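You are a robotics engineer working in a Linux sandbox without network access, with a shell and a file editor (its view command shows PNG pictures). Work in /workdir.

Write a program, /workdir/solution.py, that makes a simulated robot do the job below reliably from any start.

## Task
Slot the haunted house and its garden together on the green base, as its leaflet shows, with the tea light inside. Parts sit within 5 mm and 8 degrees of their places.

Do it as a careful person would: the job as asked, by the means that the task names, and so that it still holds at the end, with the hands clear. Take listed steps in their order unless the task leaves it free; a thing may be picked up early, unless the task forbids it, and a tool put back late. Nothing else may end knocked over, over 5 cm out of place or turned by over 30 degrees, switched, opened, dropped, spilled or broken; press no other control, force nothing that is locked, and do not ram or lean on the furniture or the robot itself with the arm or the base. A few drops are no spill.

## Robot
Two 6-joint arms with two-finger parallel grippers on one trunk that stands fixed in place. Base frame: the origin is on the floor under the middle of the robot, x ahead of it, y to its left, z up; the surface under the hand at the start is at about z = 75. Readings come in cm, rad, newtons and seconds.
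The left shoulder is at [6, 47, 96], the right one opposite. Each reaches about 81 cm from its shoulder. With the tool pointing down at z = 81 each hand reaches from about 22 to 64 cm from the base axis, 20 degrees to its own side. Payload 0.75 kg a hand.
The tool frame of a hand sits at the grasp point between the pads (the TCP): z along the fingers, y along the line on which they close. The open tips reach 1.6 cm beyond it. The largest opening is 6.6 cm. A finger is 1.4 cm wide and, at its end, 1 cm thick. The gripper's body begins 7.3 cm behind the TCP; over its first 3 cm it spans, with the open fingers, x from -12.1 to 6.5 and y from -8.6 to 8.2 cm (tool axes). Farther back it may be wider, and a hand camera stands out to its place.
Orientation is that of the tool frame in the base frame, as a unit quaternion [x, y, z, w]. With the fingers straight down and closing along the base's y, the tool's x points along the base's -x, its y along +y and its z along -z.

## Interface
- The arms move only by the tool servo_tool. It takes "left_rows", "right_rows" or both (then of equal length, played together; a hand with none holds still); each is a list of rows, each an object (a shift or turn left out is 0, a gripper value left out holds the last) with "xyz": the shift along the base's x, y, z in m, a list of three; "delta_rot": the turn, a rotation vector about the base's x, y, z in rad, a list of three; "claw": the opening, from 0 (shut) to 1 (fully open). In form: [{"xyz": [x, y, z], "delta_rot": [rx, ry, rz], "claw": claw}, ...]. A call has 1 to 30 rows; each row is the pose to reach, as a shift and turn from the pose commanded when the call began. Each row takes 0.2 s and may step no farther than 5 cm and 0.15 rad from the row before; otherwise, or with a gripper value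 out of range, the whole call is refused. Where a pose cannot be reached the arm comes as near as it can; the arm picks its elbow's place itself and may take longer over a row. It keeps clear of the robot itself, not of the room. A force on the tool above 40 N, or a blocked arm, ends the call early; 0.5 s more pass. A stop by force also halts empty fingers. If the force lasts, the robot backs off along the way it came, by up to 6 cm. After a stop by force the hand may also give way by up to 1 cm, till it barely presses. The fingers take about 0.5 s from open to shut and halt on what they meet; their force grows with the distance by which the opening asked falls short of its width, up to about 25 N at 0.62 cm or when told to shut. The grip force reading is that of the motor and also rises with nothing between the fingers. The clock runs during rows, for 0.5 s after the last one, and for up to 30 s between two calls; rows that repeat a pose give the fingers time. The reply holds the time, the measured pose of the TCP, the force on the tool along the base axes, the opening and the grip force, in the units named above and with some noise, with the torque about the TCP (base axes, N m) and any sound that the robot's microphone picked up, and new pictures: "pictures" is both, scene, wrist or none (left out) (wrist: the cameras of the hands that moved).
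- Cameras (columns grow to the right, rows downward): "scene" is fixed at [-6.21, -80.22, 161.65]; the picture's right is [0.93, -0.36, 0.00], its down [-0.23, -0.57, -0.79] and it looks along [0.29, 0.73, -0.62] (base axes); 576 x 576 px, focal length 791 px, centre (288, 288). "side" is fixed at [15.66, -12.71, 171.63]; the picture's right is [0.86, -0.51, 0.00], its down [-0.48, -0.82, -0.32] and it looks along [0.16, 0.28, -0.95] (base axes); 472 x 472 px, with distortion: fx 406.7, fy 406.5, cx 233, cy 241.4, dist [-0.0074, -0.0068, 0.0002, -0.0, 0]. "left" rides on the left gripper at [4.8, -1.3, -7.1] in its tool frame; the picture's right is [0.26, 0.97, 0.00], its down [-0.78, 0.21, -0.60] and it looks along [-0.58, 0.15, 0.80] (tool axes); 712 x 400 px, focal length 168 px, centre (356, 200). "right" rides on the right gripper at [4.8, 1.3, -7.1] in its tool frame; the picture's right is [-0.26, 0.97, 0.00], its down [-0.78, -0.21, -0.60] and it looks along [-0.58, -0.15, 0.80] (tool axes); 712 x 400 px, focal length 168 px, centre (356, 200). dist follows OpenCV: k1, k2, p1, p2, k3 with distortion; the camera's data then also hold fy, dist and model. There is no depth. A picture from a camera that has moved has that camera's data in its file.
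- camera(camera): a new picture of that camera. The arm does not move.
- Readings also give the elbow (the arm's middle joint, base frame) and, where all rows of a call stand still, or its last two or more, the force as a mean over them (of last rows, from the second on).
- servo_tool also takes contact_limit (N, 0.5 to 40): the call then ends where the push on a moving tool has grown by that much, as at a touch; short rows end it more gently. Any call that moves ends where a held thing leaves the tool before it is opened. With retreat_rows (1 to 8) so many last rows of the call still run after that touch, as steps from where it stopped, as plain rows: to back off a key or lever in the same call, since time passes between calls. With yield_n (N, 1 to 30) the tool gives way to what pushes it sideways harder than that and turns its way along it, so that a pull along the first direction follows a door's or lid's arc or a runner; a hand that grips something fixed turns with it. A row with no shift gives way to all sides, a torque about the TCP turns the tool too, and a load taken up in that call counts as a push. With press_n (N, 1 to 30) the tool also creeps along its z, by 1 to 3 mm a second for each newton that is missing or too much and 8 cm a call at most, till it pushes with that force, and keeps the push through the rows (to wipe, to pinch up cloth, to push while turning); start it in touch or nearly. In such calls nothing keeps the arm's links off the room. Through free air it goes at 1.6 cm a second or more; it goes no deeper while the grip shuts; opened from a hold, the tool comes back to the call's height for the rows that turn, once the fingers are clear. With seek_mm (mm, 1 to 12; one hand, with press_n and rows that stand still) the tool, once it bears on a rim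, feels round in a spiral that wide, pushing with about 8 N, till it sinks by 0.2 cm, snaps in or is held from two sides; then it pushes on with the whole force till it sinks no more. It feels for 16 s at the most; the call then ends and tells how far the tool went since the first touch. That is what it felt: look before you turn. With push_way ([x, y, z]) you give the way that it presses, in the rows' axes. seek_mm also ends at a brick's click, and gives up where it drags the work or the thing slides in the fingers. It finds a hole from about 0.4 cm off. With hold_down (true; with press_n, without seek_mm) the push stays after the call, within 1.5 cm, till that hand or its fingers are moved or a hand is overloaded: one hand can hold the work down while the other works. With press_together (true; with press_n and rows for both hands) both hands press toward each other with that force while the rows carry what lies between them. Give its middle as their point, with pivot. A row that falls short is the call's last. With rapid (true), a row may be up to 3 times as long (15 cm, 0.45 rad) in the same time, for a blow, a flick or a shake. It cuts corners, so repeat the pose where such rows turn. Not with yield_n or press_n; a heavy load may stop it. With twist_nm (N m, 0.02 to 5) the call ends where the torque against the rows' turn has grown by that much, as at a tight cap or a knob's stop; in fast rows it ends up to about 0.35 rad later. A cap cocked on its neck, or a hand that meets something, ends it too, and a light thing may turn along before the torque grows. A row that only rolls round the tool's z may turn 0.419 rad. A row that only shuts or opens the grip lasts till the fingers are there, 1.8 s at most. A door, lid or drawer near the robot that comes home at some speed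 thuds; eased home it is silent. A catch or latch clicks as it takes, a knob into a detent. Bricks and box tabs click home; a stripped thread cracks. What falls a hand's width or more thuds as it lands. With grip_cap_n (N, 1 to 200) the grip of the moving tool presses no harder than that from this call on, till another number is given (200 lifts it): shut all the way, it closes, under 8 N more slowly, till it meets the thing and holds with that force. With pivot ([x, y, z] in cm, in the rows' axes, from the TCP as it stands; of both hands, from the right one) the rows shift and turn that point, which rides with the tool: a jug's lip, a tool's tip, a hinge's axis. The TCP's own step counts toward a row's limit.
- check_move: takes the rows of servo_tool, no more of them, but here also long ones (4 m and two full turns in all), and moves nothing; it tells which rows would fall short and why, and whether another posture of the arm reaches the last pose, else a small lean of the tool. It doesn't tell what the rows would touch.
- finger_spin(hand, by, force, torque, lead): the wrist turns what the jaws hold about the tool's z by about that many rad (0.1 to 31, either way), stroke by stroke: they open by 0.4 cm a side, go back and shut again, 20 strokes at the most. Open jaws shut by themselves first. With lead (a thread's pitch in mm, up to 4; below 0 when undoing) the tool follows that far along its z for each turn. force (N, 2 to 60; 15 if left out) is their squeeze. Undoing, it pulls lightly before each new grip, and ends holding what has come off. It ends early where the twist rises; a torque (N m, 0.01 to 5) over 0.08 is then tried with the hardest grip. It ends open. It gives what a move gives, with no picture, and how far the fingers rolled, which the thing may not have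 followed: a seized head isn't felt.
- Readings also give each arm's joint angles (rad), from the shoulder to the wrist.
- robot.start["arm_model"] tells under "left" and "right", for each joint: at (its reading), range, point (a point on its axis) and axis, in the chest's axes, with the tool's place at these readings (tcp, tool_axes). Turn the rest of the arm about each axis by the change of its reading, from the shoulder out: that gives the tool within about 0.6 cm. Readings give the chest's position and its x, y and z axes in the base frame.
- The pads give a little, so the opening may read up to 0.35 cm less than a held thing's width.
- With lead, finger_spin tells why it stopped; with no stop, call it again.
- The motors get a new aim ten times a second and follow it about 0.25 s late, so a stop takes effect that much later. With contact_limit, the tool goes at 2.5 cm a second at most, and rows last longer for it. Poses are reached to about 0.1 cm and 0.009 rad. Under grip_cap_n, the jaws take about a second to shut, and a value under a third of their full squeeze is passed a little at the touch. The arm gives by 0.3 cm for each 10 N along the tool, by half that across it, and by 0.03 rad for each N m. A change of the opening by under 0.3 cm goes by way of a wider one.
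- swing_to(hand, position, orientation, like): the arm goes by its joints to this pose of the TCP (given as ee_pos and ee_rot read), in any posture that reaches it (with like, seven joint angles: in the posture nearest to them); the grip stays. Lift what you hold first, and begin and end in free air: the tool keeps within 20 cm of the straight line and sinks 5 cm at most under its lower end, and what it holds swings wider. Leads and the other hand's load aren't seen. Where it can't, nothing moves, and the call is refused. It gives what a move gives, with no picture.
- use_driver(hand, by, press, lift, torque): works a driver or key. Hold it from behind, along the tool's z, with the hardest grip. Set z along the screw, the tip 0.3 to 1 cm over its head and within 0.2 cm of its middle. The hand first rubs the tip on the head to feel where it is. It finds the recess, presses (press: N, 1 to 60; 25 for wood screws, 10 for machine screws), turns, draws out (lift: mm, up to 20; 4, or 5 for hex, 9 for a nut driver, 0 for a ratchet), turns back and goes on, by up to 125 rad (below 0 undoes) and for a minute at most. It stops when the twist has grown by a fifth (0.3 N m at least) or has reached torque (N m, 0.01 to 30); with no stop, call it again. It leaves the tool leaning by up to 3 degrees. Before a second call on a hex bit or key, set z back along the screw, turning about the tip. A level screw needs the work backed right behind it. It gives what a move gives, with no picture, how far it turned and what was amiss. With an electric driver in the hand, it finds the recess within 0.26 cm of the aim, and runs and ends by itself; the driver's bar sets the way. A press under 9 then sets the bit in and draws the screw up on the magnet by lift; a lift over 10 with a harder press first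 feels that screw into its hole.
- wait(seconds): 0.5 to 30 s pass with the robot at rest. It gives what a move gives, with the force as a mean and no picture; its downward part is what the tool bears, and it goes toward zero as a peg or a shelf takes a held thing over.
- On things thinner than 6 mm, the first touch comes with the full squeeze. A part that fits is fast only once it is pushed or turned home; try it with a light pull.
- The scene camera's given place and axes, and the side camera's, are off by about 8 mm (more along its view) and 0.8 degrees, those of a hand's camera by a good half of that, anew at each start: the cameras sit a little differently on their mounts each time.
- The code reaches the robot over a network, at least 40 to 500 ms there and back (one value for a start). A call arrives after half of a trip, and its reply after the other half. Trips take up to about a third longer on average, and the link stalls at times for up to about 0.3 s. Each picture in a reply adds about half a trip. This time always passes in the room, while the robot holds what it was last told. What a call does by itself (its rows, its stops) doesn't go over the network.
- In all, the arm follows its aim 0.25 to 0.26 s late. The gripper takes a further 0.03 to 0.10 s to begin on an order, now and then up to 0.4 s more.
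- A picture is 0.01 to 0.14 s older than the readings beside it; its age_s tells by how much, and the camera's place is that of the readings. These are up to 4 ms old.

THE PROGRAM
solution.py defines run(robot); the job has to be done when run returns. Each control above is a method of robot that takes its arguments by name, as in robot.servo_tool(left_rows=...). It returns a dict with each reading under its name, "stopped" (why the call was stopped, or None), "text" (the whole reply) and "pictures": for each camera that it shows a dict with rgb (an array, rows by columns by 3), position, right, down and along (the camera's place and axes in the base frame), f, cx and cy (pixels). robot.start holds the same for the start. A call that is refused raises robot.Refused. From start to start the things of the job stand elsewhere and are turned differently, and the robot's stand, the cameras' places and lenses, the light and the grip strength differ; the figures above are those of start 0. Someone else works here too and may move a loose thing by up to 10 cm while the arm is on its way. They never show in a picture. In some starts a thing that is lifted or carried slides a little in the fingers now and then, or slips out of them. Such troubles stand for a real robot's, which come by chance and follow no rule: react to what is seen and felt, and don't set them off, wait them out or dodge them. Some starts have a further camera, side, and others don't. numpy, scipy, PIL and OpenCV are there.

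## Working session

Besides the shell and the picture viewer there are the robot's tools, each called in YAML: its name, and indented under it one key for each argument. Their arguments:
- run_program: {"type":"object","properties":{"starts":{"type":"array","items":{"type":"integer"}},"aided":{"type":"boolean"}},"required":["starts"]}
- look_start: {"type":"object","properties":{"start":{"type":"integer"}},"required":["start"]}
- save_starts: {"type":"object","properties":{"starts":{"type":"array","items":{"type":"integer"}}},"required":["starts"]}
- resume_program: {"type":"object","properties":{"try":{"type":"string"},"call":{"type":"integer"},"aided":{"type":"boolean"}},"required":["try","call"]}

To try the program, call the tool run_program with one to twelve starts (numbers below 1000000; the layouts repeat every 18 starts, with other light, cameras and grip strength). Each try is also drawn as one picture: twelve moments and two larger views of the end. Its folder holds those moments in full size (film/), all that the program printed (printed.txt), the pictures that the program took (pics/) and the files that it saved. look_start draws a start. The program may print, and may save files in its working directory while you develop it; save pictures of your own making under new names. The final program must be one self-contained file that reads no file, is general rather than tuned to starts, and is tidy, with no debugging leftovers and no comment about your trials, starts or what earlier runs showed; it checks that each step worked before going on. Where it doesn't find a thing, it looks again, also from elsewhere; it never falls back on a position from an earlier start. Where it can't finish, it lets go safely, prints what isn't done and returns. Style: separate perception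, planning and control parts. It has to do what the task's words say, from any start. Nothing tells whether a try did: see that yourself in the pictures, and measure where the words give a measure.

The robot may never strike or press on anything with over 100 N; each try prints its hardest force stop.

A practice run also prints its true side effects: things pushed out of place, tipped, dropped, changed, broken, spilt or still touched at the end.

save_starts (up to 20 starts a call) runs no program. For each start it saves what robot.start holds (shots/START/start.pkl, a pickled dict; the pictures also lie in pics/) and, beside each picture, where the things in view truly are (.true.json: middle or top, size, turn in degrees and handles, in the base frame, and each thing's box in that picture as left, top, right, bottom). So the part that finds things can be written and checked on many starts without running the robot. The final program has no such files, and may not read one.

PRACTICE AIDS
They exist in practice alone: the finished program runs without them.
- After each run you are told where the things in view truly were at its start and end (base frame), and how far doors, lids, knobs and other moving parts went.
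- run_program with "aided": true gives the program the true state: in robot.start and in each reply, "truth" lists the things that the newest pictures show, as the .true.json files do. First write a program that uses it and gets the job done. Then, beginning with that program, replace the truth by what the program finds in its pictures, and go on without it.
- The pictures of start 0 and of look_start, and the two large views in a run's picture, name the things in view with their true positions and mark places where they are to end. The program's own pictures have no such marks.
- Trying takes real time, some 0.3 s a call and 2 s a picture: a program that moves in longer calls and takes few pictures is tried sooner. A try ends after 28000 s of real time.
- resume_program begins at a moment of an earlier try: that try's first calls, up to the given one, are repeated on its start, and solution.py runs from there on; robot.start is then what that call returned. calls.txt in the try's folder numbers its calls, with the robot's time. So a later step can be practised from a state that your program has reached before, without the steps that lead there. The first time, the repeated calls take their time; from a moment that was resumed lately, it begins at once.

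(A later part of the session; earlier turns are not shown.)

```bash
cd /workdir; cat dev/src/m2*.py | head -420
```

```text
# ==================================================================================================
# Perception
# ==================================================================================================

JOINT_OFFSET = np.radians([0.6, 0.6, 0.6, 1.6, 1.6, 4.5])
JOINT_DRIFT = 0.0015
MOUNT_ERROR = spread(0.3, 0.4)
ON_TABLE = spread((0.5, 0.5, 0.02), (0.05, 0.05, 3))
IN_SLOT = spread((0.02, 0.05, 0.04), (0.5, 1.2, 0.5))
SEATED = spread(0.06, 0.8)
NEAR = 0.4


def eye(side):
    return side + " eye"


def tone(rgb, black=12):
    """Log brightness and two log colour ratios; differences near the black level count little."""
    logs = np.log(np.maximum(rgb, 0) + black)
    return np.stack([logs.mean(-1), logs[..., 0] - logs[..., 1], logs[..., 2] - logs[..., 1]], -1)


def shaded(materials, rise):
    """The colours of materials on faces whose normals have this upward part."""
    return COLOURS[materials] * (0.62 + 0.38 * np.maximum(rise, -0.2))[..., None]


def lens_of(picture):
    return (float(picture["f"]), np.array([picture["cx"], picture["cy"]]) - 0.5,
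            np.array(picture["rgb"].shape[1::-1]))


def blur_of(rgb):
    """The width in pixels of a sharp edge in this picture, as the search for edges will see it."""
    fine, coarse = (np.hypot(*np.gradient(cv2.GaussianBlur(rgb.mean(2), (0, 0), width))) for width in (0.6, 2))
    ridges = (coarse > np.percentile(coarse, 97)) & (fine >= 0.9 * cv2.dilate(fine, np.ones((3, 3))))
    ratio = np.percentile(fine[ridges] / coarse[ridges], 30)
    return float(np.clip(np.sqrt((4 - 0.6 ** 2) / max(ratio ** 2 - 1, 1)), 0.7, 1.4))


class View:
    """The picture of one hand's camera, or a planned one, with the readings that belong to it."""

    def __init__(self, world, side, picture=None):
        self.side, self.joints, self.gaps = side, dict(world.joints), dict(world.gaps)
        self.focal, self.middle, self.size = world.lens[side]
        self.rgb = None if picture is None else world.balanced(side, picture["rgb"].astype(np.float32))
        self.blur = 1.0 if picture is None else blur_of(self.rgb)

    def project(self, points):
        return points[..., :2] / np.maximum(points[..., 2:], NEAR) * self.focal + self.middle

    def holds(self, pixels, margin=0):
        return ((pixels >= margin) & (pixels <= self.size - 1 - margin)).all(-1)

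    def sample(self, pixels):
        pixels = pixels.astype(np.float32)
        return cv2.remap(self.rgb, pixels[..., 0], pixels[..., 1], cv2.INTER_LINEAR,
                         borderMode=cv2.BORDER_REPLICATE)


class World:
    """A Kalman filter over the poses of all things, the arms' joint errors and the camera mounts.

    Each thing has a pose in its parent: the table (None), another thing or a hand.
    """

    def __init__(self, start):
        chest = np.round(start["chest position"])
        self.chains = {side: Chain(start["arm_model"][side], chest) for side in SIDES}
        self.lens = {side: lens_of(start["pictures"][side]) for side in SIDES}
        self.joints, self.gaps, self.seen_at = {}, {}, {}
        self.parent, self.local, self.gain = {}, {}, {}
        self.offset = {side: np.zeros(6) for side in SIDES}
        self.drift = {side: np.zeros(6) for side in SIDES}
        names = [*SIDES, *(side + " drift" for side in SIDES), *map(eye, SIDES), *SHAPES]
        self.index = {name: slice(6 * k, 6 * k + 6) for k, name in enumerate(names)}
        self.cov = np.zeros((6 * len(names), 6 * len(names)))
        for side in SIDES:
            self.loosen(side, JOINT_OFFSET)
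            self.loosen(side + " drift", np.full(6, JOINT_DRIFT))
            self.put(eye(side), side, CAMERA_MOUNT[side], MOUNT_ERROR)
        self.read(start)

    def copy(self):
        twin = copy.copy(self)
        for name in ("parent", "local", "index", "offset", "drift", "cov", "joints", "gaps"):
            setattr(twin, name, getattr(self, name).copy())
        return twin

    def adopt(self, twin):
        self.__dict__.update(twin.__dict__)

    def read(self, reply):
        for side in SIDES:
            self.joints[side] = np.array(reply[side + "_joint angles"])[Chain.JOINTS]
            self.gaps[side] = reply[side + "_finger_gap"]

    def balanced(self, side, rgb):
        """A picture with its camera's exposure and cast taken out, as judged by the base's green."""
        pixels = rgb[::3, ::3].reshape(-1, 3)
        red, green, blue = pixels.T
        lawn = pixels[(green > 70) & (green > 1.06 * red) & (green > 1.45 * blue) & (green < 2.4 * blue)]
        if len(lawn) > 400:
            gain = COLOURS[GREEN] / np.median(lawn, axis=0)
            self.gain[side] = 0.6 * self.gain.get(side, gain) + 0.4 * gain
        return rgb * self.gain.get(side, np.float32(1))

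    def things(self):
        return [name for name in SHAPES if name in self.local]

    def held(self, side):
        return next((name for name in self.things() if self.parent[name] == side), None)

    def supposing(self, side, joints):
        """A copy of the world in which an arm has truly got to these joints."""
        twin = self.copy()
        twin.joints[side] = joints - self.error(side)
        return twin

    def put(self, name, parent, local, doubt, about=np.eye(4)):
        """Sets a pose afresh, with deviations along the axes of the frame `about` in the thing."""
        self.parent[name], self.local[name] = parent, local
        self.cov[self.index[name], :] = self.cov[:, self.index[name]] = 0
        self.loosen(name, doubt, about)

    def loosen(self, name, doubt, about=np.eye(4)):
        carry = adjoint(about)
        self.cov[self.index[name], self.index[name]] += carry @ np.diag(doubt ** 2) @ carry.T

    def attach(self, name, parent):
        """Gives a thing another parent and leaves it where it is."""
        rows, span = self.relative_rows(name, parent), self.index[name]
        self.parent[name], self.local[name] = parent, self.within(name, parent)
        self.cov[span, :] = rows @ self.cov
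        self.cov[:, span] = self.cov @ rows.T

    def swap(self, first, second):
        """Exchanges the names of two things that are alike."""
        for table in (self.parent, self.local, self.index):
            table[first], table[second] = table[second], table[first]

    def centre(self, name):
        return apply(self.frame(name), SHAPES[name].centre)

    def forget(self, name):
        self.local.pop(name, None)
        self.parent.pop(name, None)

    def age(self):
        """Lets the part of the joint errors that depends on posture fade with the arms' travel."""
        for side in SIDES:
            travel = np.abs(self.joints[side] - self.seen_at.get(side, self.joints[side]))
            keep = np.exp(-travel.max() / 0.4) * np.where(travel > 0, 0.93, 0.99)
            rows = self.index[side + " drift"]
            self.drift[side] = self.drift[side] * keep
            self.cov[rows, :] *= keep[:, None]
            self.cov[:, rows] *= keep
            self.loosen(side + " drift", JOINT_DRIFT * np.sqrt(1 - keep ** 2))
            self.seen_at[side] = self.joints[side]

    def error(self, side):
        """What has to be added to an arm's joint readings."""
        return self.offset[side] + self.drift[side]

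    def true_joints(self, side, view=None):
        return (view or self).joints[side] + self.error(side)

    def frame(self, name, view=None):
        """The pose in the base frame, now or at the time of a view."""
        if name is None:
            return np.eye(4)
        if name in SIDES:
            return self.chains[name].forward(self.true_joints(name, view))
        return self.frame(self.parent[name], view) @ self.local[name]

    def within(self, name, other, view=None):
        return inverse(self.frame(other, view)) @ self.frame(name, view)

    def _twist_rows(self, name, view):
        rows = np.zeros((6, len(self.cov)))
        while name is not None and name not in SIDES:
            rows[:, self.index[name]] = adjoint(self.frame(name, view))
            name = self.parent[name]
        if name is not None:
            twists = self.chains[name].twists(self.true_joints(name, view))
            rows[:, self.index[name]] = rows[:, self.index[name + " drift"]] = twists
        return rows

    def relative_rows(self, name, other, view=None):
        """How the state moves a thing, in its own frame, as seen from another."""
        rows = self._twist_rows(name, view) - self._twist_rows(other, view)
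        return adjoint(inverse(self.frame(name, view))) @ rows

    def nudge(self, change):
        for side in SIDES:
            self.offset[side] = self.offset[side] + change[self.index[side]]
            self.drift[side] = self.drift[side] + change[self.index[side + " drift"]]
        for name in self.local:
            self.local[name] = self.local[name] @ from_twist(change[self.index[name]])

    def absorb(self, rows, twist, information):
        """Takes in a fitted relative twist, which already honours the prior, and its information."""
        gain = self.cov @ rows.T
        prior = rows @ gain + 1e-12 * np.eye(6)
        self.nudge(gain @ np.linalg.solve(prior, twist))
        self.cov = self.cov - gain @ np.linalg.solve(np.eye(6) + information @ prior, information) @ gain.T
        self.cov = (self.cov + self.cov.T) / 2

    def solids(self, name, view=None):
        """The solids of a thing or of a hand's fingers, with their poses in its frame."""
        if name in SIDES:
            return finger_solids((view or self).gaps[name])
        return [(solid, np.eye(4)) for solid in SHAPES[name].solids]

    def scene(self, view):
        """All that the camera of a view may see, as (name, solid, pose in the base frame)."""
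        items = [(None, STAND, np.eye(4))]
        for name in [*self.things(), *SIDES]:
            frame = self.frame(name, view)
            items += [(name, solid, frame @ local) for solid, local in self.solids(name, view)]
        for side in SIDES:
            if side != view.side:
                frame = self.frame(side, view)
                items += [(side, solid, frame) for solid in (*PALM, CAMERA_HOUSING[side])]
                items.append((side, FOREARM, self.chains[side].forearm(self.true_joints(side, view))))
        return items


def clipped(loop):
    """The part of a polygon, in a camera's frame, that lies in front of the camera."""
    kept = []
    for start, end in zip(np.roll(loop, 1, 0), loop):
        if (start[2] > NEAR) != (end[2] > NEAR):
            kept.append(start + (end - start) * (NEAR - start[2]) / (end[2] - start[2]))
        if end[2] > NEAR:
            kept.append(end)
    return np.array(kept)


def render(view, camera, items, pixels, fineness=3):
    """For each pixel: the index of the item that shows there (or -1), its material, rise and depth."""
    item_at, material = np.full(len(pixels), -1), np.full(len(pixels), OPEN)
    rise, depth = np.ones(len(pixels)), np.full(len(pixels), np.inf)
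    rays = np.c_[(pixels - view.middle) / view.focal, np.ones(len(pixels))]
    to_camera = inverse(camera)
    for index, (_, solid, frame) in enumerate(items):
        relative = to_camera @ frame
        corners = apply(relative, solid.corners)
        if corners[:, 2].max() <= NEAR:
            continue
        whole, flat = corners[:, 2].min() > NEAR, view.project(corners)
        chosen = np.arange(len(pixels))
        if whole:
            (left, top), (right, bottom) = flat.min(0), flat.max(0)
            chosen = np.flatnonzero((pixels[:, 0] >= left) & (pixels[:, 0] <= right) &
                                    (pixels[:, 1] >= top) & (pixels[:, 1] <= bottom))
        if not len(chosen):
            continue
        origin = pixels[chosen].min(0) - 1
        cells = np.round((pixels[chosen] - origin) * fineness).astype(int)
        canvas = np.zeros(cells.max(0)[::-1] + 2, np.uint8)
        lens = inverse(relative)[:3, 3]
        height = solid.normal @ lens - solid.offset
        order = np.lexsort((-np.linalg.norm(solid.centre - lens, axis=1) * (solid.layer == SIDE_LAYER),
                            solid.layer))
        for face in order[height[order] > 0]:
            span = slice(solid.first[face], solid.first[face + 1])
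            loop = flat[span] if whole else clipped(corners[span])
            if len(loop):
                loop = loop if whole else view.project(loop)
                cv2.fillPoly(canvas, [np.round((loop - origin) * fineness * 8).astype(np.int32)],
                             int(face) + 1, shift=3)
        faces = canvas[cells[:, 1], cells[:, 0]].astype(int) - 1
        chosen, faces = chosen[faces >= 0], faces[faces >= 0]
        slope = -((solid.normal @ relative[:3, :3].T)[faces] * rays[chosen]).sum(1)
        distance = np.clip(height[faces] / np.maximum(slope, 1e-6), corners[:, 2].min(), corners[:, 2].max())
        nearer = distance < depth[chosen]
        chosen, faces = chosen[nearer], faces[nearer]
        depth[chosen], item_at[chosen], material[chosen] = distance[nearer], index, solid.material[faces]
        rise[chosen] = (solid.normal @ frame[2, :3])[faces]
    return item_at, material, rise, depth


@dataclass
class Edges:
    """Points on the visible edges of one thing, and the colours expected on their two sides."""

    pixel: np.ndarray
    normal: np.ndarray
    rows: np.ndarray
    weight: np.ndarray
    colour: np.ndarray
    known: np.ndarray


PROBES = np.array([-3.4, -2.6, -1.85, -1.1, -0.4, 0.4, 1.1, 1.85, 2.6, 3.4])
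BORDERS = (PROBES[1:] + PROBES[:-1]) / 2
INSIDE = len(PROBES) // 2 - 1


def blurred_edges(colour, blur):
    """From the colours at the probes: where an edge shows through the blur, its contrast, and the
    shares that the probes have in the colours to its two sides."""
    offsets, steps = np.linspace(-1, 1, 21), np.diff(colour, axis=1)
    slope = np.exp(-0.5 * ((offsets[:, None] - BORDERS) / blur) ** 2) @ steps
    peak = np.linalg.norm(slope, axis=2).argmax(1)
    steepest = slope[np.arange(len(peak)), peak]
    contrast = np.linalg.norm(steepest, axis=1)
    contrast *= (abs(offsets[peak]) < 0.95) & ((steepest * steps[:, INSIDE]).sum(1) > 0.45 * contrast ** 2)
    flanks = offsets[peak, None, None] + [[-1.5], [1.5]]
    return offsets[peak], contrast, np.diff(ndtr((np.r_[-99, BORDERS, 99] - flanks) / blur))


def visible_edges(world, view, name):
    """Where the model expects clear edges of a thing; `rows` tells how its twist shifts each."""
    items, camera = world.scene(view), world.frame(eye(view.side), view)
    to_camera, pieces = inverse(camera), []
    for index, (owner, solid, frame) in enumerate(items):
        if owner == name and solid.material[0] != HIDDEN:
            relative = to_camera @ frame
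            facing = solid.normal @ inverse(relative)[:3, 3] > solid.offset
            chosen = facing[solid.edge_face] & (solid.material[solid.edge_face] != OPEN)
            pieces.append(np.c_[apply(relative, solid.edge_point[chosen]),
                                solid.edge_step[chosen] @ relative[:3, :3].T,
                                solid.material[solid.edge_face[chosen]], np.full(chosen.sum(), index)])
    table = np.concatenate(pieces)
    table = table[(table[:, 2] > 1.5) & view.holds(view.project(table[:, :3]), 5)]
    point, step, (own_material, own_item) = table[:, :3], table[:, 3:6], table[:, 6:].T
    pixel = view.project(point)
    run = view.project(point + step / 2) - view.project(point - step / 2)
    normal = unit(np.c_[-run[:, 1], run[:, 0]])
    probes = pixel[:, None] + PROBES[:, None] * normal[:, None]
    item, material, rise, _ = (found.reshape(-1, len(PROBES))
                               for found in render(view, camera, items, probes.reshape(-1, 2)))
    material = np.where(material == PAPER, OPEN, material) if name != "leaflet" else material
    colour = shaded(material, rise)
    bias, contrast, blend = blurred_edges(colour, view.blur)
    good = ((item[:, INSIDE] == own_item) & (material[:, INSIDE] == own_material) & (contrast > 22) &
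            (material[:, INSIDE] != material[:, INSIDE + 1]) & (material[:, 1:-1] != HIDDEN).all(1))
    pull = np.c_[normal * view.focal, -(normal * (pixel - view.middle)).sum(1)] / point[:, 2:]
    to_thing = inverse(world.frame(name, view)) @ camera
    pull = pull @ to_thing[:3, :3].T
    rows = np.c_[pull, np.cross(apply(to_thing, point), pull)]
    weight = np.minimum(np.linalg.norm(run, axis=1) / 3, 2) * np.clip(contrast / 80, 0.3, 1)
    known = (blend * (material != OPEN)[:, None]).sum(2) > 0.7
    return Edges(*(column[good] for column in (
        pixel + bias[:, None] * normal, normal, rows, weight, blend @ colour, known)))


TONE_ERROR = np.array([0.36, 0.14, 0.165])


def edge_candidates(view, edges, reach, most=4):
    """The offsets along each normal at which the picture has an edge, and how well each fits."""
    offsets = np.arange(-2 * reach - 5, 2 * reach + 6) / 2
    line = edges.pixel[:, None] + offsets[:, None] * edges.normal[:, None]
    along = (edges.normal[:, ::-1] * [1, -1])[:, None]
    profile = sum(view.sample(line + shift * along) for shift in (-0.8, 0, 0.8)) / 3
    slope = 2 * np.linalg.norm(gaussian_filter1d(profile, 1.2, axis=1, order=1), axis=2)
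    before, at, after = slope[:, 3:-5], slope[:, 4:-4], slope[:, 5:-3]
    tones = tone(gaussian_filter1d(profile, 0.8, axis=1), 30)
    misfit = np.stack([tones[:, 1:-7], tones[:, 7:-1]], 2) - tone(edges.colour, 30)[:, None]
    cost = (((misfit / TONE_ERROR) ** 2).sum(3) * edges.known[:, None]).sum(2) / 2
    step_cost = (((misfit[:, :, 0] - misfit[:, :, 1]) / TONE_ERROR) ** 2).sum(2)
    cost += np.where(edges.known.all(1)[:, None], step_cost / 2, cost + 0.5)
    brightness = (profile[:, 4:-4].mean(2) + 40) / 140
    fit = np.exp(-cost / 2) * np.clip((at / brightness - 5) / 14, 0, 1) * ((at > before) & (at >= after))
    place = offsets[4:-4] + 0.25 * (before - after) / np.minimum(before - 2 * at + after, -1e-6)
    best = np.argsort(-fit, axis=1)[:, :most]
    return np.take_along_axis(place, best, 1), np.take_along_axis(fit, best, 1)


EDGE_NOISE = 0.55
CLUTTER = 0.06
CLEAR = 0.62
INDEPENDENT_EDGES = 45
MODEL_ERROR = np.diag(spread(0.012, 0.05) ** 2)


def fit_twist(edges, places, fits, prior, start, explore):
    """The twist that lays the edges on most of their candidates, by soft matching.

    `places` count from the twist zero. With `explore`, it sets out from many draws of the prior.
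    Returns the twist, its information, how well each edge is matched and the log likelihood.
    """
    rows, weight = edges.rows, edges.weight * min(1.0, INDEPENDENT_EDGES / edges.weight.sum())
    squares = (rows[:, :, None] * rows[:, None]).reshape(len(rows), 36)
    stiffness = np.linalg.inv(prior)
    twists, widths = start[None], [1.0, 0.7, EDGE_NOISE, EDGE_NOISE, EDGE_NOISE]
    if explore:
        draws = np.random.default_rng(0).standard_normal((explore, 6)) @ np.linalg.cholesky(prior).T
        twists, widths = np.r_[twists, draws], [3.0, 2.2, 1.5] + widths
    for width in widths:
        pull = fits * np.exp(-0.5 * ((places - (twists @ rows.T)[..., None]) / width) ** 2)
        total = pull.sum(2) + CLUTTER
        match = 1 - CLUTTER / total
        likelihood = np.log(total / CLUTTER) @ weight - 0.5 * ((twists @ stiffness) * twists).sum(1)
        if width < 2 and len(twists) > 12:
            best = np.argsort(-likelihood)[:max(12, len(twists) // 2)]
            twists, pull, total, match, likelihood = (
                array[best] for array in (twists, pull, total, match, likelihood))
        information = ((match * weight) @ squares).reshape(-1, 6, 6) / width ** 2
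        demand = ((pull * places).sum(2) / total * weight) @ rows / width ** 2
        twists = np.linalg.solve(information + stiffness, demand[..., None])[..., 0]
    best = likelihood.argmax()
    return twists[best], information[best], match[best], likelihood[best]


@dataclass
class Sighting:
    """How many edges of a thing a view should show, and which share of them it does."""

    amount: float = 0.0
    share: float = 0.0

    def __bool__(self):
```

```bash
cd /workdir; cat dev/src/m2*.py | tail -n +420
```

```text
    def __bool__(self):
        return bool(self.amount >= 6 and self.share >= 0.42 + 1.2 / self.amount)

    @property
    def clear(self):
        return bool(self) and self.share > CLEAR


def pooled(sightings):
    amount = sum(sighting.amount for sighting in sightings)
    return Sighting(amount, sum(sighting.amount * sighting.share for sighting in sightings) / (amount + 1e-9))


def track(world, view, name):
    """Fits a thing's edges to a view; where they fit, the world learns from it."""
    rows = world.relative_rows(name, eye(view.side), view)
    prior = rows @ world.cov @ rows.T + 1e-12 * np.eye(6)
    gain = world.cov @ rows.T @ np.linalg.inv(prior)
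    twist, trial, sighting = np.zeros(6), world, Sighting()
    for attempt in range(5):
        edges = visible_edges(trial, view, name)
        if edges.weight.sum() < 4:
            return Sighting(edges.weight.sum())
        doubt = np.percentile(np.sqrt(((edges.rows @ prior) * edges.rows).sum(1)), 80)
        reach = int(np.clip(2.5 * doubt / (1 + attempt) + 2, 3, 22))
        places, fits = edge_candidates(view, edges, reach)
        explore = int(min(25 * doubt, 120)) if doubt > 0.8 and attempt < 2 else 0
        fitted, information, match, _ = fit_twist(
            edges, places + (edges.rows @ twist)[:, None], fits, prior, twist, explore)
        shift, twist = np.abs(edges.rows @ (fitted - twist)).mean(), fitted
        sighting = Sighting(edges.weight.sum(), match @ edges.weight / edges.weight.sum())
        if shift < 0.45:
            break
        trial = world.copy()
        trial.nudge(gain @ twist)
    if sighting:
        world.absorb(rows, twist, information @ np.linalg.inv(np.eye(6) + MODEL_ERROR @ information))
    return sighting


def track_best(world, views, name, trials, enough):
    """Fits a thing in each (handicap, world) of `trials` till it fits well enough, and adopts the best."""
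    results = []
    for handicap, trial in trials:
        sightings = [track(trial, view, name) for view in views]
        results.append((any(sightings), pooled(sightings).share - handicap, trial, sightings))
        if any(sightings) and pooled(sightings).share > enough:
            break
    seen, _, trial, sightings = max(results, key=lambda result: result[:2])
    if seen:
        world.adopt(trial)
    return sightings


def track_base(world, views):
    """Fits the base, which is loose and may have been pushed a little."""
    pushed = world.copy()
    pushed.loosen("base", spread((0.5, 0.5, 0.01), (0.02, 0.02, 1.5)))
    return track_best(world, views, "base", ((0.0, world.copy()), (0.08, pushed)), 0.72)


def pinch_frame(world, name):
    """The tool's axes at the finger tips, in the frame of a held part."""
    return inverse(world.local[name]) @ pose(*TIP)


def measure_grip(world, views, name):
    """Finds how a part sits in the fingers, where it may have slid or turned. Returns whether it was seen."""
    pinch, trials = pinch_frame(world, name), []
    across = 2.0 if SHAPES[name].round else 0.3
    for turn, slack in ((0, 1), (0, 3), (-20, 3), (20, 3), (-40, 3), (40, 3)):
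        trial = world.copy()
        trial.local[name] = pose(*TIP, pitch=turn) @ pose(*-TIP) @ world.local[name]
        trial.loosen(name, slack * spread((0.2, 0.01, 0.2), (across, 3, across)), pinch)
        trials.append((0.04 * (slack - 1), trial))
    return any(track_best(world, views, name, trials, CLEAR))


BOARDS = ("base", "wall rack", "garden rack")
BENCH = np.array([(17.0, -40.0), (72.0, 52.0)])
COLOUR_SPREAD = np.array([0.34, 0.11, 0.12])


def ground(world, spots):
    """The height of the table, or of the board on it, at these places."""
    spots = np.c_[np.atleast_2d(spots)[:, :2], np.zeros(len(np.atleast_2d(spots)))]
    height = np.full(len(spots), TABLE_Z)
    for name in BOARDS:
        if name in world.local:
            local = apply(inverse(world.frame(name)), spots)[:, :2]
            height[(np.abs(local) < SHAPES[name].corners.max(0)[:2]).all(1)] = TABLE_Z + BOARD
    return height


class Evidence:
    """How much better than by chance, or by the known things, a material explains each pixel."""

    def __init__(self, world, view):
        self.view, self.maps = view, {}
        self.camera = world.frame(eye(view.side), view)
        self.tones = tone(cv2.GaussianBlur(view.rgb, (0, 0), 0.7))
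        cells = np.clip((self.tones - [2.4, -1.6, -1.6]) / COLOUR_SPREAD, 0, 31.9).astype(int)
        counts = np.bincount((cells @ [1024, 32, 1]).ravel(), minlength=32 ** 3).reshape(32, 32, 32)
        density = gaussian_filter(counts / counts.sum(), 0.8)[tuple(np.moveaxis(cells, -1, 0))]
        pixels = np.stack(np.meshgrid(*(np.arange(0, size, 2) + 0.5 for size in view.size)), -1)
        _, material, rise, depth = (
            found.reshape(pixels.shape[:2]).repeat(2, 0).repeat(2, 1)
            for found in render(view, self.camera, world.scene(view), pixels.reshape(-1, 2), 1))
        self.depth = cv2.erode(depth.astype(np.float32), np.ones((3, 3)))
        expected, explained = tone(shaded(material, rise)), 0
        for shift in ((0, 0), (3, 0), (-3, 0), (0, 3), (0, -3)):
            known = np.roll(material != OPEN, shift, (0, 1))
            explained = np.maximum(explained, known * self._density(np.roll(expected, shift, (0, 1))))
        self.chance = density + explained + 2e-4 + 0.01 * (material == PAPER)

    def _density(self, expected):
        return np.exp(-0.5 * (((self.tones - expected) / COLOUR_SPREAD) ** 2).sum(-1)) / 15.7

    def map(self, material, rise):
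        if (material, rise) not in self.maps:
            density = self._density(tone(shaded(material, np.array(rise))))
            self.maps[material, rise] = np.log(0.2 + np.minimum(0.8 * density / self.chance, 12))
        return self.maps[material, rise]

    def weigh(self, skin, rest, shifts, floor=-np.inf):
        """The evidence for a surface in this pose at each of these shifts, and its visible area."""
        points, normals = apply(rest, skin[:, :3]), skin[:, 3:6] @ rest[:3, :3].T
        result = np.zeros((2, len(shifts)))
        looks = np.where(normals[:, 2] > -0.8, 3 * skin[:, 6] + np.round(2 * np.maximum(normals[:, 2], 0)), -1)
        for look in np.unique(looks[looks >= 0]).astype(int):
            chosen = looks == look
            rays = (points[chosen] + (shifts - self.camera[:3, 3])[:, None]).astype(np.float32)
            seen = rays @ self.camera[:3, :3].astype(np.float32)
            pixels = self.view.project(seen)
            column, row = np.moveaxis(np.clip(pixels + 0.5, 0, self.view.size - 1).astype(int), -1, 0)
            weight = np.maximum(-(unit(rays) * normals[chosen]).sum(2), 0) * skin[chosen, 7]
            weight *= self.view.holds(pixels) & (seen[..., 2] > 2) & (seen[..., 2] < self.depth[row, column] + 0.8)
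            evidence = np.maximum(self.map(look // 3, look % 3 / 2)[row, column], floor)
            result += (weight * evidence).sum(1), weight.sum(1)
        return result


def contents(world, name):
    """The parts that stand in a board, or that come in it, with their places."""
    if name in world.local:
        return {part: world.local[part] for part in world.things() if world.parent[part] == name}
    return {plate: place for plate, (rack, place) in RACKED.items() if rack == name}


def full_skin(name, riders):
    """The surface of a thing together with that of its contents."""
    skins = [SHAPES[name].skin]
    for part, place in riders.items():
        skin = SHAPES[part].skin[::4]
        skins.append(np.c_[apply(place, skin[:, :3]), skin[:, 3:6] @ place[:3, :3].T, skin[:, 6], 12 * skin[:, 7]])
    return np.concatenate(skins)


def thinned(skin, count):
    return skin[np.random.default_rng(0).permutation(len(skin))[:count]]


def likely_poses(world, evidences, name, skin, bounds, most=5):
    """The poses on the bench, within these bounds, in which a thing best explains the colours."""
    shape, found = SHAPES[name], []
    pitch = np.clip(shape.radius / 12, 0.3, 1.0)
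    spots = np.stack(np.meshgrid(*(np.arange(low, high, pitch) for low, high in bounds.T)), -1).reshape(-1, 2)
    spots = np.c_[spots, np.full(len(spots), TABLE_Z) if name in BOARDS else ground(world, spots)]
    rough = sum(evidence.weigh(thinned(skin, 50), resting(shape, shape.rests[0], yaw), spots[::2], 0)[0]
                for evidence in evidences for yaw in ((0,) if shape.round else (0, 90)))
    near = np.zeros(len(spots), bool)
    for _ in range(4):
        distance = np.linalg.norm(spots - spots[::2][rough.argmax()], axis=1)
        near |= distance < 0.25 * shape.radius + 1.5 * pitch
        rough[distance[::2] < 0.5 * shape.radius + 1] = -1
    skin = thinned(skin, 220)
    for tip in shape.rests:
        for yaw in np.arange(0, 360 if tip or not shape.round else 1, 20 if shape.round else 8):
            rest = resting(shape, tip, yaw)
            total = sum(evidence.weigh(skin, rest, spots[near])[0] for evidence in evidences)
            found += [(total[k], moved(rest, spots[near][k])) for k in np.argsort(-total)[:8]]
    kept = []
    for total, frame in sorted(found, key=lambda entry: -entry[0]):
        if len(kept) < most and total > 0 and all(
                mismatch(shape, frame, other) > 0.4 * shape.radius for other in kept):
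            kept.append(frame)
    return kept


def mismatch(shape, first, second):
    """How far two poses of a shape are apart at most, apart from its symmetry."""
    points = shape.corners * [0, 0, 1] if shape.round else shape.corners
    return min(np.linalg.norm(apply(first @ pose(yaw=yaw), points) - apply(second, points), axis=1).max()
               for yaw in ((0,) if shape.kind == "fixture" else (0, 180)))


def lay(world, name, frame, shift=0.3, turn=5.0):
    """Enters a thing as lying at about this pose."""
    shape = SHAPES[name]
    centre = pose(*apply(frame, shape.centre))
    wobble = {"pumpkin": 4.0, "plate": 4.0}.get(shape.kind, 0.08)
    doubt = spread((shift, shift, 0.02 + 0.03 * wobble), (wobble, wobble, turn))
    world.put(name, None, frame, doubt, inverse(frame) @ centre)


def overlaps(world, name):
    """Whether a thing lies where another of its kind does."""
    return any(np.linalg.norm(world.centre(thing) - world.centre(name)) < 2
               for thing in world.things() if thing != name and SHAPES[thing] is SHAPES[name])


def find(world, views, name, around=None, guesses=(), least=0.45):
    """Searches views for a thing and enters it if it is there.

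    It is sought lying on the bench, near `around` or anywhere, and at each (parent, pose) of `guesses`.
    The `least` share of its edges has to show, and more where its colours speak less for it.
    """
    shape, riders, blank = SHAPES[name], contents(world, name), world.copy()
    for thing in (name, *riders):
        blank.forget(thing)
    bounds = BENCH if around is None else np.clip(around[:2] + [[-13], [13]], *BENCH)
    skin, evidences, best = full_skin(name, riders), [Evidence(blank, view) for view in views], (0.0, None)
    lying = [(None, frame) for frame in likely_poses(blank, evidences, name, skin, bounds)]
    for parent, local in [*guesses, *lying]:
        trial = blank.copy()
        if parent is None:
            lay(trial, name, local, np.clip(shape.radius / 16, 0.3, 1.0), 12 if shape.round else 4)
        else:
            trial.put(name, parent, local, spread(0.25, 3))
        for part, place in riders.items():
            trial.put(part, name, place, IN_SLOT)
        sightings = [track(trial, view, name) for view in views]
        amount = pooled(sightings).amount
        matched = sum(sighting.amount * sighting.share for sighting in sightings if sighting)
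        for evidence in evidences:
            evidence.camera = trial.frame(eye(evidence.view.side), evidence.view)
        total, area = sum(evidence.weigh(skin, trial.frame(name), np.zeros((1, 3)))[:, 0] for evidence in evidences)
        needed = max(least, 0.68 - 0.5 * total / (area + 1e-9))
        if matched > max(needed * amount, 4 * shape.radius) and not overlaps(trial, name):
            best = max(best, ((total + 0.4 * area) * (matched / amount) ** 2, trial), key=lambda entry: entry[0])
    if best[1] is not None:
        world.adopt(best[1])
    return best[1] is not None
```

```bash
cd /workdir; cat dev/src/m3*.py
```

```text
# ==================================================================================================
# Planning
# ==================================================================================================

FREE = 2.5
ROOMY, TIGHT = np.array([1.0, 1.0, 1.5]), np.array([0.35, 0.3, 0.5])
STEEPEST = 52.0
UNSTEADY = ("roof", "bat")
TABLE = box(-50, 150, -150, 150, TABLE_Z - 10, TABLE_Z, HIDDEN)
UNSEEN = (box(0, 150, -150, 150, TABLE_Z, TABLE_Z + 13, HIDDEN), box(58, 150, -150, 150, TABLE_Z, 101, HIDDEN))
NEIGHBOURS = box(-20, 30, -60, -17, -BOARD, 3.0, HIDDEN)
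GRIP_AXES = pose(yaw=90, roll=180)
HAND_DOWN = pose(yaw=180, roll=180)


def outline_points(solids, pitch):
    points = np.concatenate([np.r_[solid.corners, solid.edge_point] for solid in solids])
    return points[np.unique(np.round(points / pitch), axis=0, return_index=True)[1]]


FINGER_POINTS = {sign: np.r_[FINGERS[sign][0].corners, outline_points(FINGERS[sign], 1.0)] for sign in (-1, 1)}
PALM_POINTS = {side: outline_points([*PALM, CAMERA_HOUSING[side]], 1.5) for side in SIDES}
FOREARM_POINTS = outline_points([FOREARM], 3.0)


def other(side):
    return SIDES[1 - SIDES.index(side)]


def reachable(chain, tool):
    """The joints for a tool pose, if they stay off their limits and off a straight elbow or wrist."""
    joints = chain.solve(tool)
    if joints is None or joints[4] < 0.3 or stretch(chain, tool) > 0.98:
        return None
    return joints if within_limits(chain, joints, 0.14) else None


def within_limits(chain, joints, margin):
    return bool((joints > chain.limits[:, 0] + margin).all() and (joints < chain.limits[:, 1] - margin).all())


def stretch(chain, tool):
    """The share of the arm's length that a tool pose takes."""
    length = np.linalg.norm(chain.elbow - chain.shoulder) + np.linalg.norm(chain.wrist - chain.elbow)
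    return np.linalg.norm(apply(tool @ inverse(chain.tool), chain.wrist) - chain.shoulder) / length


def from_blocks(blocks, points):
    """The least distance of points from convex blocks, each (frame's inverse, solid, margin)."""
    return min(solid.distance(apply(frame, points)).min() - margin for frame, solid, margin in blocks)


class Obstacles:
    """What one arm has to keep clear of: the ground, the robot's body and the things."""

    def __init__(self, world, side, without=None, with_other_arm=True):
        self.side, self.chain, self.error = side, world.chains[side], world.error(side)
        self.ground = [(np.eye(4), TABLE, 0.0)]
        self.ground += [(inverse(world.frame(name)), SHAPES[name].solids[0], 0.0)
                        for name in BOARDS if name in world.local]
        self.body = [(np.eye(4), STAND, 0.0)]
        self.body += [(pose(*-chain.shoulder), solid, 0.0) for chain in world.chains.values() for solid in ARM_FOOT]
        self.blocks = [(np.eye(4), solid, 0.0) for solid in UNSEEN]
        if "leaflet" in world.local:
            self.blocks = [(inverse(world.frame("leaflet")), SHAPES["leaflet"].solids[0], 0.0),
                           (inverse(world.frame("garden rack")), NEIGHBOURS, 0.0)]
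        clouds = [np.zeros((1, 4))]
        for name in world.things():
            if SHAPES[name].kind != "fixture" and name != without and world.parent[name] != side:
                points = apply(world.frame(name), SHAPES[name].points)
                unsteady = name in UNSTEADY and world.parent[name] == "base" and name != SUPPORT.get(without)
                clouds.append(np.c_[points, np.full(len(points), 0.4 * unsteady)])
        self.points, self.margins = np.split(np.concatenate(clouds), [3], axis=1)
        self.tree = cKDTree(self.points)
        if with_other_arm:
            self.add_arm(world, other(side))

    def add_arm(self, world, side):
        tool = world.frame(side)
        self.blocks += [(inverse(tool @ local), solid, 0.5) for solid, local in hand_solids(side, world.gaps[side])]
        self.blocks.append((inverse(world.chains[side].forearm(world.true_joints(side))), FOREARM, 1.5))

    def part_clearance(self, name, frame):
        points = apply(frame, SHAPES[name].points[::2])
        return min(from_blocks(self.ground + self.body + self.blocks, points),
                   self.tree.query(points, distance_upper_bound=6)[0].min())

    def from_hand(self, tool, gap, points, margins=0.0):
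        """The least distance of points from the hand."""
        points = apply(inverse(tool), points)
        near = (np.abs(points - [-3, 0, -10]) < [14, 13, 16]).all(1)
        points, margins = points[near], np.broadcast_to(margins, near.shape)[near]
        return min((solid.distance(points - local[:3, 3]) - margins).min(initial=np.inf)
                   for solid, local in hand_solids(self.side, gap))

    def clearances(self, joints, gap):
        """The least distances of hand and forearm from the ground, the body and the things.

        The robot guards its body by its readings, so the hand has to be clear of it by these as well.
        """
        tool = self.chain.forward(joints)
        hand = np.concatenate([PALM_POINTS[self.side]] +
                              [FINGER_POINTS[sign] + [0, sign * gap / 2, 0] for sign in (-1, 1)])
        arm = np.r_[apply(tool, hand), apply(self.chain.forearm(joints), FOREARM_POINTS)]
        body = from_blocks(self.body, arm)
        if body < FREE + 2:
            body = min(body, from_blocks(self.body, apply(self.chain.forward(joints - self.error), hand)))
        things = min(from_blocks(self.blocks, arm), self.from_hand(tool, gap, self.points, self.margins[:, 0]))
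        return np.array([from_blocks(self.ground, arm), body, things])

    def clearance(self, joints, gap):
        return self.clearances(joints, gap).min()


class Traveller:
    """Finds ways through free air for one arm and what it holds."""

    def __init__(self, world, side, gap=None, with_other_arm=True):
        self.chain, self.start = world.chains[side], world.true_joints(side)
        self.gap = max(world.gaps[side], gap or 0)
        self.obstacles = Obstacles(world, side, with_other_arm=with_other_arm)
        self.load = world.held(side)
        self.grip = world.local.get(self.load)

    def clearance(self, joints):
        least = self.obstacles.clearance(joints, self.gap)
        if self.load:
            least = min(least, self.obstacles.part_clearance(self.load, self.chain.forward(joints) @ self.grip))
        return least

    def raised(self, tool, height, slant=0.0):
        """The joints for a pose this much higher, drawn towards the shoulder where the reach is short."""
        inward = unit((self.chain.shoulder - tool[:3, 3]) * [1, 1, 0])
        for draw in (0, 0.05, 0.12, 0.25, 0.5, 1.0):
            lifted = moved(tool, height * (UP + slant + draw * inward))
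            if stretch(self.chain, lifted) < 0.986 - 0.0012 * min(height, 10):
                joints = self.chain.solve(lifted)
                if joints is not None and within_limits(self.chain, joints, 0.1):
                    return joints
        return None

    def slant(self, tool):
        """The sideways shift for each cm of height with which hand and load rise most freely from a pose."""
        def crowding(slant):
            rises = [self.raised(tool, height, slant) for height in (1, 2, 3, 4.5, 6, 8)]
            return sum(9 if joints is None else max(1.8 - self.clearance(joints), 0) ** 2 for joints in rises)

        backwards = tool[:3, 2] / tool[2, 2] - UP
        return min((0 * backwards, backwards / 2, backwards), key=crowding)

    def free_above(self, tool, least=0.0, slant=0.0):
        """The joints for the lowest pose above a tool pose that lies in free air, or else the freest."""
        best = (-np.inf, None)
        for height in np.arange(least, least + 17, 1.0):
            joints = self.raised(tool, height, slant)
            if joints is not None:
                best = max(best, (min(self.clearance(joints), FREE), joints), key=lambda entry: entry[0])
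                if best[0] >= FREE:
                    break
        return best[1]

    def _is_clear(self, stations, needed):
        for start, end in zip(stations, stations[1:]):
            count = int(np.abs((end - start) * [60, 60, 45, 25, 25, 12]).max() / 1.5) + 2
            shares = np.random.default_rng(0).permutation(np.linspace(0, 1, count))
            if any(self.clearance(start + share * (end - start)) < needed for share in shares):
                return False
        return True

    def route(self, goal):
        """Stations in joint space that lead to the goal, by way of higher poses or a detour if need be."""
        needed = min(FREE - 0.5, self.clearance(self.start) - 0.3, self.clearance(goal) - 0.3)
        draws = np.random.default_rng(0).standard_normal((16, 6)) * [0.3, 0.2, 0.3, 0.3, 0.3, 0.3]
        high = [0.5, 0, 0, 0.5, 0.5, 0.5] * (self.start + goal) + [0, -0.3, 1.7, 0, 0, 0]
        detours = [[parking(self.chain)], *([joints] for joints in high + draws
                                            if joints[4] > 0.3 and within_limits(self.chain, joints, 0.14))]
        for between, height in itertools.product([[], *detours], (0, 92, 97, 102, 108, 114)):
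            tops = [self.raised(tool, height - tool[2, 3]) if height > (tool := self.chain.forward(end))[2, 3]
                    else end for end in (self.start, goal)]
            if all(top is not None for top in tops):
                stations = [self.start, tops[0], *between, tops[1], goal]
                if self._is_clear(stations, needed):
                    return stations[1:]
        return None


def parking(chain):
    """The joints at which an arm is out of the other's way."""
    return chain.solve(moved(HAND_DOWN, chain.shoulder + [24, -np.sign(chain.shoulder[1]) * 8, 10]))


@dataclass
class Place:
    """A pose for a part, given in a parent, and the height above it at which the part is first guided."""

    parent: str
    local: np.ndarray
    entry: float = 0.0
    final: bool = False

    def frame(self, world):
        return world.frame(self.parent) @ self.local


def final_place(name):
    parent = SUPPORT.get(name, "base")
    return Place(parent, inverse(STEPS.get(parent, np.eye(4))) @ STEPS[name], ENTRY.get(name, TAB_DEPTH), True)


def opening(name, releasing=False):
    """The gap with which the fingers come to a part, or leave it."""
    shape = SHAPES[name]
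    return min(MAX_GAP, shape.width + ((2.4, 1.1) if shape.round else (1.6, 0.8))[releasing])


def grips(name):
    """The ways to hold a part, as the tool's pose in the part's frame and a cost."""
    shape = SHAPES[name]
    reach = pose(*((0.5 if shape.round else 0.0) * UP - TIP))
    limit, askew = (162, (0, -22, 22, -44, 44)) if shape.kind == "pumpkin" else (45, (0,))
    return [(pose(0, y, z, pitch=twist, roll=tilt) @ GRIP_AXES @ reach, 0.7 * rank + abs(twist) / 4)
            for rank, (y, z) in enumerate(shape.pinches) for twist in askew
            for tilt in range(-limit, limit + 1, 18 if twist else 9)]


def spins(name):
    """The turns about its own z that leave a part as it is."""
    return [pose(yaw=yaw) for yaw in range(0, 360, 15 if SHAPES[name].round else 180)]


def levelled(name, frame):
    """The pose of a round part, spun so that its y is level."""
    rise = frame[2, :2]
    if SHAPES[name].round and np.linalg.norm(rise) > 0.2:
        return frame @ pose(yaw=np.degrees(np.arctan2(rise[1], rise[0])))
    return frame


class Handling:
    """Rates the ways in which the arms can take a part from a pose or leave it there."""

    def __init__(self, world, name, frame, taking):
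        self.name, self.frame, self.chains = name, levelled(name, frame), world.chains
        self.gap = opening(name, not taking)
        self.obstacles = {side: Obstacles(world, side, name, with_other_arm=False) for side in SIDES}
        self.own = apply(self.frame, SHAPES[name].points)
        self.spun, self.reached, self.rated = self.frame @ np.array(spins(name)), {}, {}

    def postures(self, side, grip):
        """The spins at which an arm reaches a grip, each with a cost that leaves out the obstacles."""
        chain, key = self.chains[side], (side, grip.tobytes())
        if key not in self.reached:
            tools, found = self.spun @ grip, []
            leans = np.degrees(np.arccos(np.clip(-tools[:, 2, 2], -1, 1)))
            for index in np.flatnonzero((leans < STEEPEST) & (np.abs(tools[:, 2, 1]) < 0.4)):
                tool = tools[index]
                if (joints := reachable(chain, tool)) is not None:
                    strains = [leans[index] / 25, tool[2, 1] / 0.12, joints[5] / 3.5,
                               max(stretch(chain, tool) - 0.94, 0) / 0.03, max(0.7 - joints[4], 0) / 0.3]
                    found.append((np.square(strains).sum(), joints, self.spun[index]))
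            self.reached[key] = sorted(found, key=lambda entry: entry[0])
        return self.reached[key]

    def best(self, side, grip):
        """The least cost of a grip, and the part's pose with the spin that gives it."""
        key, best = (side, grip.tobytes()), (np.inf, None)
        if key not in self.rated:
            for cost, joints, frame in self.postures(side, grip):
                if cost < best[0]:
                    cost += self._crowding(side, joints, frame @ grip, best[0] - cost)
                    best = min(best, (cost, frame), key=lambda entry: entry[0])
            self.rated[key] = best
        return self.rated[key]

    def _crowding(self, side, joints, tool, bound):
        """The cost of the tightest spots on the way straight up from a tool pose."""
        obstacles, least, cost = self.obstacles[side], np.full(3, np.inf), 0.0
        for height in (0, 1.5, 3.5, 6, 9):
            raised = moved(tool, height * UP)
            joints = self.chains[side].solve(raised) if height else joints
            if joints is None:
                return cost if height > 6 else np.inf
            least = np.minimum(least, obstacles.clearances(joints, self.gap))
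            if least.min() < -0.1 or obstacles.from_hand(raised, self.gap, self.own) < 0.03:
                return np.inf
            cost = ([2, 8, 5] * np.maximum(ROOMY - least, 0) ** 2 + 30 * np.maximum(TIGHT - least, 0)).sum()
            if cost > bound:
                break
        return cost


def best_leg(source, target, choices, limit=np.inf):
    """The cheapest of the (side, grip, cost) choices that suits both ends, as (cost, side, grip).

    Where none is cheaper than the limit, that is returned, with no side and no grip.
    """
    ends, bounds, best = [end for end in (source, target) if end], [], (limit, None, None)
    for side, grip, cost in choices:
        if cost < limit and all(end.postures(side, grip) for end in ends):
            bounds.append((cost + sum(end.postures(side, grip)[0][0] for end in ends), side, grip, cost))
    for bound, side, grip, cost in sorted(bounds, key=lambda entry: entry[0]):
        if bound < best[0]:
            for end in ends:
                cost += end.best(side, grip)[0] if cost < best[0] else 0
            best = min(best, (cost, side, grip), key=lambda entry: entry[0])
    return best


def spare_slots(world, name):
    """Free slots or holes of the base in which a part can stand for a while."""
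    shape = SHAPES[name]
    half, lowest = shape.foot
    places = {"plate": [Place("base", pose(x, y, -TAB_DEPTH - lowest), TAB_DEPTH)
                        for x, y, length in sorted(SLOTS["base"], key=lambda slot: -slot[2]) if length >= half],
              "pumpkin": [Place("base", pose(x, y), PEG) for x, y in HOLES["base"]]}.get(shape.kind, [])
    obstacles = Obstacles(world, SIDES[0], name, with_other_arm=False)
    return [place for place in places
            if obstacles.tree.query(apply(place.frame(world), shape.points))[0].min() > 0.8]


def spare_ground(world, name, boards=BOARDS, most=5):
    """Free, even spots on the boards where a part can lie for a while."""
    shape, found = SHAPES[name], []
    obstacles = Obstacles(world, SIDES[0], name, with_other_arm=False)
    support = 2.0 if shape.round else shape.radius - 1.5
    for board in boards:
        half_x, half_y = SHAPES[board].corners.max(0)[:2] - support - 0.5
        pits = [(x, y + along) for x, y, half in SLOTS[board] for along in np.linspace(-half, half, 7)]
        pits += [*HOLES[board], *([(3, 0), *arc(3, 0, 2)] if board == "base" else [])]
        for spot in itertools.product(np.arange(-half_x, half_x, 1.0), np.arange(-half_y, half_y, 1.0)):
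            centre = apply(world.frame(board), [*spot, 1.5])
            room = obstacles.tree.query(centre)[0] - shape.radius
            if room > 2.4 and (not shape.round or np.linalg.norm(np.subtract(pits, spot), axis=1).min() > 1.9):
                far = max(np.linalg.norm(centre - world.chains[side].shoulder) for side in SIDES)
                found.append((far - 2 * min(room, 5), board, spot, centre))
    kept = []
    for _, board, spot, centre in sorted(found, key=lambda entry: entry[0]):
        if len(kept) < most and all(np.linalg.norm(centre - entry[2]) > 6 for entry in kept):
            kept.append((board, spot, centre))
    rests = list(itertools.product(shape.rests[1:], range(0, 360, 90))) if shape.kind == "pumpkin" else [(0, 0)]
    return [Place(board, pose(*spot) @ resting(shape, *rest)) for board, spot, _ in kept for rest in rests]


@dataclass
class Transfer:
    """One arm takes a part from `source` with a grip and leaves it at a place."""

    cost: float
    side: str
    grip: np.ndarray
    source: np.ndarray
    place: Place


RELAY_COST = 7.0
STRANDED = 40.0


def built_up(world, name):
    """A copy of the world in which the steps before that of a part are done."""
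    later = world.copy()
    for part in itertools.takewhile(lambda part: part != name, STEPS):
        later.put(part, "base", STEPS[part], SEATED)
    return later


def plan_transfer(world, name, failed=(), later=None):
    """The next move of a part: to its final place or, where no grip serves both ends, to a spare one.

    Grips like the `failed` (side, grip) cost more. Given a `later` world, the part is set aside on a rack.
    """
    def surcharge(side, grip):
        return 3 * sum(side == hand and np.abs(to_twist(inverse(grip) @ tried) / spread(1, 12)).max() < 1
                       for hand, tried in failed)

    def stops():
        if not later:
            yield from ((place, RELAY_COST) for place in spare_slots(world, name))
        if SHAPES[name].kind != "plate":
            yield from ((place, RELAY_COST + 4) for place in spare_ground(world, name, BOARDS[bool(later):]))

    holder = world.parent[name] if world.parent[name] in SIDES else None
    any_grip = [(side, grip, cost + surcharge(side, grip)) for side in SIDES for grip, cost in grips(name)]
    from_above = [(side, grip, cost + angle_between(grip[:3, 2], -UP) / 3) for side, grip, cost in any_grip]
    first = [(holder, inverse(world.local[name]), 0)] if holder else any_grip
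    source = None if holder else Handling(world, name, world.frame(name), True)
    final = final_place(name)
    goal = Handling(later or world, name, final.frame(later or world), False)
    best = (np.inf,) * 5 if later else (*best_leg(source, goal, first), goal, final)
    for place, detour in stops():
        if best[0] < detour + 4:
            break
        stop = Handling(world, name, place.frame(world), True)
        cost, side, grip = best_leg(source, stop, first, best[0] - detour - 2)
        if side and (holder or mismatch(SHAPES[name], stop.frame, source.frame) > 1):
            onward = Handling(later, name, place.frame(world), True) if later else stop
            rest, last, _ = best_leg(onward, goal, any_grip, best[0] - detour - cost)
            cost += detour + (rest if last else STRANDED + best_leg(onward, None, from_above)[0])
            best = min(best, (cost, side, grip, stop, place), key=lambda option: option[0])
    cost, side, grip, target, place = best
    if not np.isfinite(cost):
        return None
    local = inverse(world.frame(place.parent)) @ target.best(side, grip)[1]
    return Transfer(cost, side, grip, source and source.best(side, grip)[1], replace(place, local=local))


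def hemmed_in(world, name):
    """Whether a part had better be set aside before the others go up round it."""
    later = built_up(world, name)
    left = plan_transfer(later, name)
    if left and left.cost < 25:
        return False
    aside = plan_transfer(world, name, later=later)
    return bool(aside) and (not left or aside.cost + 5 < left.cost)


def sight_line(side):
    """A frame at a hand's camera whose z points at the part of the picture that the fingers leave free."""
    return pose(*CAMERA_MOUNT[side][:3, 3], pitch=-12)


def viewpoints(world, side, target, obstacles, elevations=(25, 42, 60), distances=(17, 22, 29)):
    """For each direction, the nearest reachable and free pose from which a camera looks at a point."""
    for elevation, azimuth in itertools.product(elevations, range(0, 360, 30)):
        for distance, spin in itertools.product(distances, (180, 0, 90, -90)):
            sight = pose(*target, yaw=azimuth, pitch=-90 - elevation) @ pose(z=-distance, yaw=spin)
            tool = sight @ inverse(sight_line(side))
            joints = reachable(world.chains[side], tool)
            if (joints is not None and abs(joints[3]) < 1.4 and stretch(world.chains[side], tool) < 0.96 and
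                    obstacles.clearance(joints, MAX_GAP) > FREE + 0.7):
                yield joints
                break


def blur_left(world, side, joints, name):
    """How uncertain a part's corners would still be after a look from these joints."""
    twin = world.supposing(side, joints)
    twin.gaps[side] = MAX_GAP
    edges = visible_edges(twin, View(twin, side), name)
    weight = edges.weight * np.where(edges.known.all(1), 1, 0.5)
    weight *= min(1.0, INDEPENDENT_EDGES / (weight.sum() + 1e-9))
    shape = SHAPES[name]
    carry = adjoint(pose(*shape.centre))
    prior = carry @ np.diag(spread((0.3 if shape.round else 0.1, 0.3, 0.3), 4) ** 2) @ carry.T
    after = np.linalg.inv(np.linalg.inv(prior) + (edges.rows.T * weight) @ edges.rows / EDGE_NOISE ** 2)
    corners = shape.corners * [0, 0, 1] if shape.round else shape.corners
    pull = np.concatenate([np.broadcast_to(np.eye(3), (len(corners), 3, 3)), -skew(corners)], axis=2)
    return np.sqrt(np.einsum("nij,jk,nik->", pull, after, pull) / len(corners))


def best_viewpoints(world, side, name, obstacles):
    """Joints from which an arm can look at a part, the most telling first."""
    target, now = world.centre(name), world.true_joints(side)
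    found = list(viewpoints(world, side, target, obstacles))
    if world.gaps[side] > MAX_GAP - 0.5 and obstacles.clearance(now, MAX_GAP) > FREE:
        found.append(now)
    return sorted(found, key=lambda joints: blur_left(world, side, joints, name) + 0.008 * np.abs(joints - now).max())


def search_viewpoint(world, side, spot, taken, distances):
    """Joints from which an arm looks closely down at a spot, away from the camera places already taken."""
    chain, now = world.chains[side], world.true_joints(side)

    def cost(joints):
        camera = apply(chain.forward(joints), CAMERA_MOUNT[side][:3, 3])
        apart = min([np.linalg.norm(camera - place) for place in taken] + [14])
        return np.abs(joints - now).max() - apart / 3 + np.linalg.norm(camera - spot) / 3

    obstacles = Obstacles(world, side, with_other_arm=False)
    return min(viewpoints(world, side, spot, obstacles, (45, 60, 75), distances), key=cost, default=None)
```

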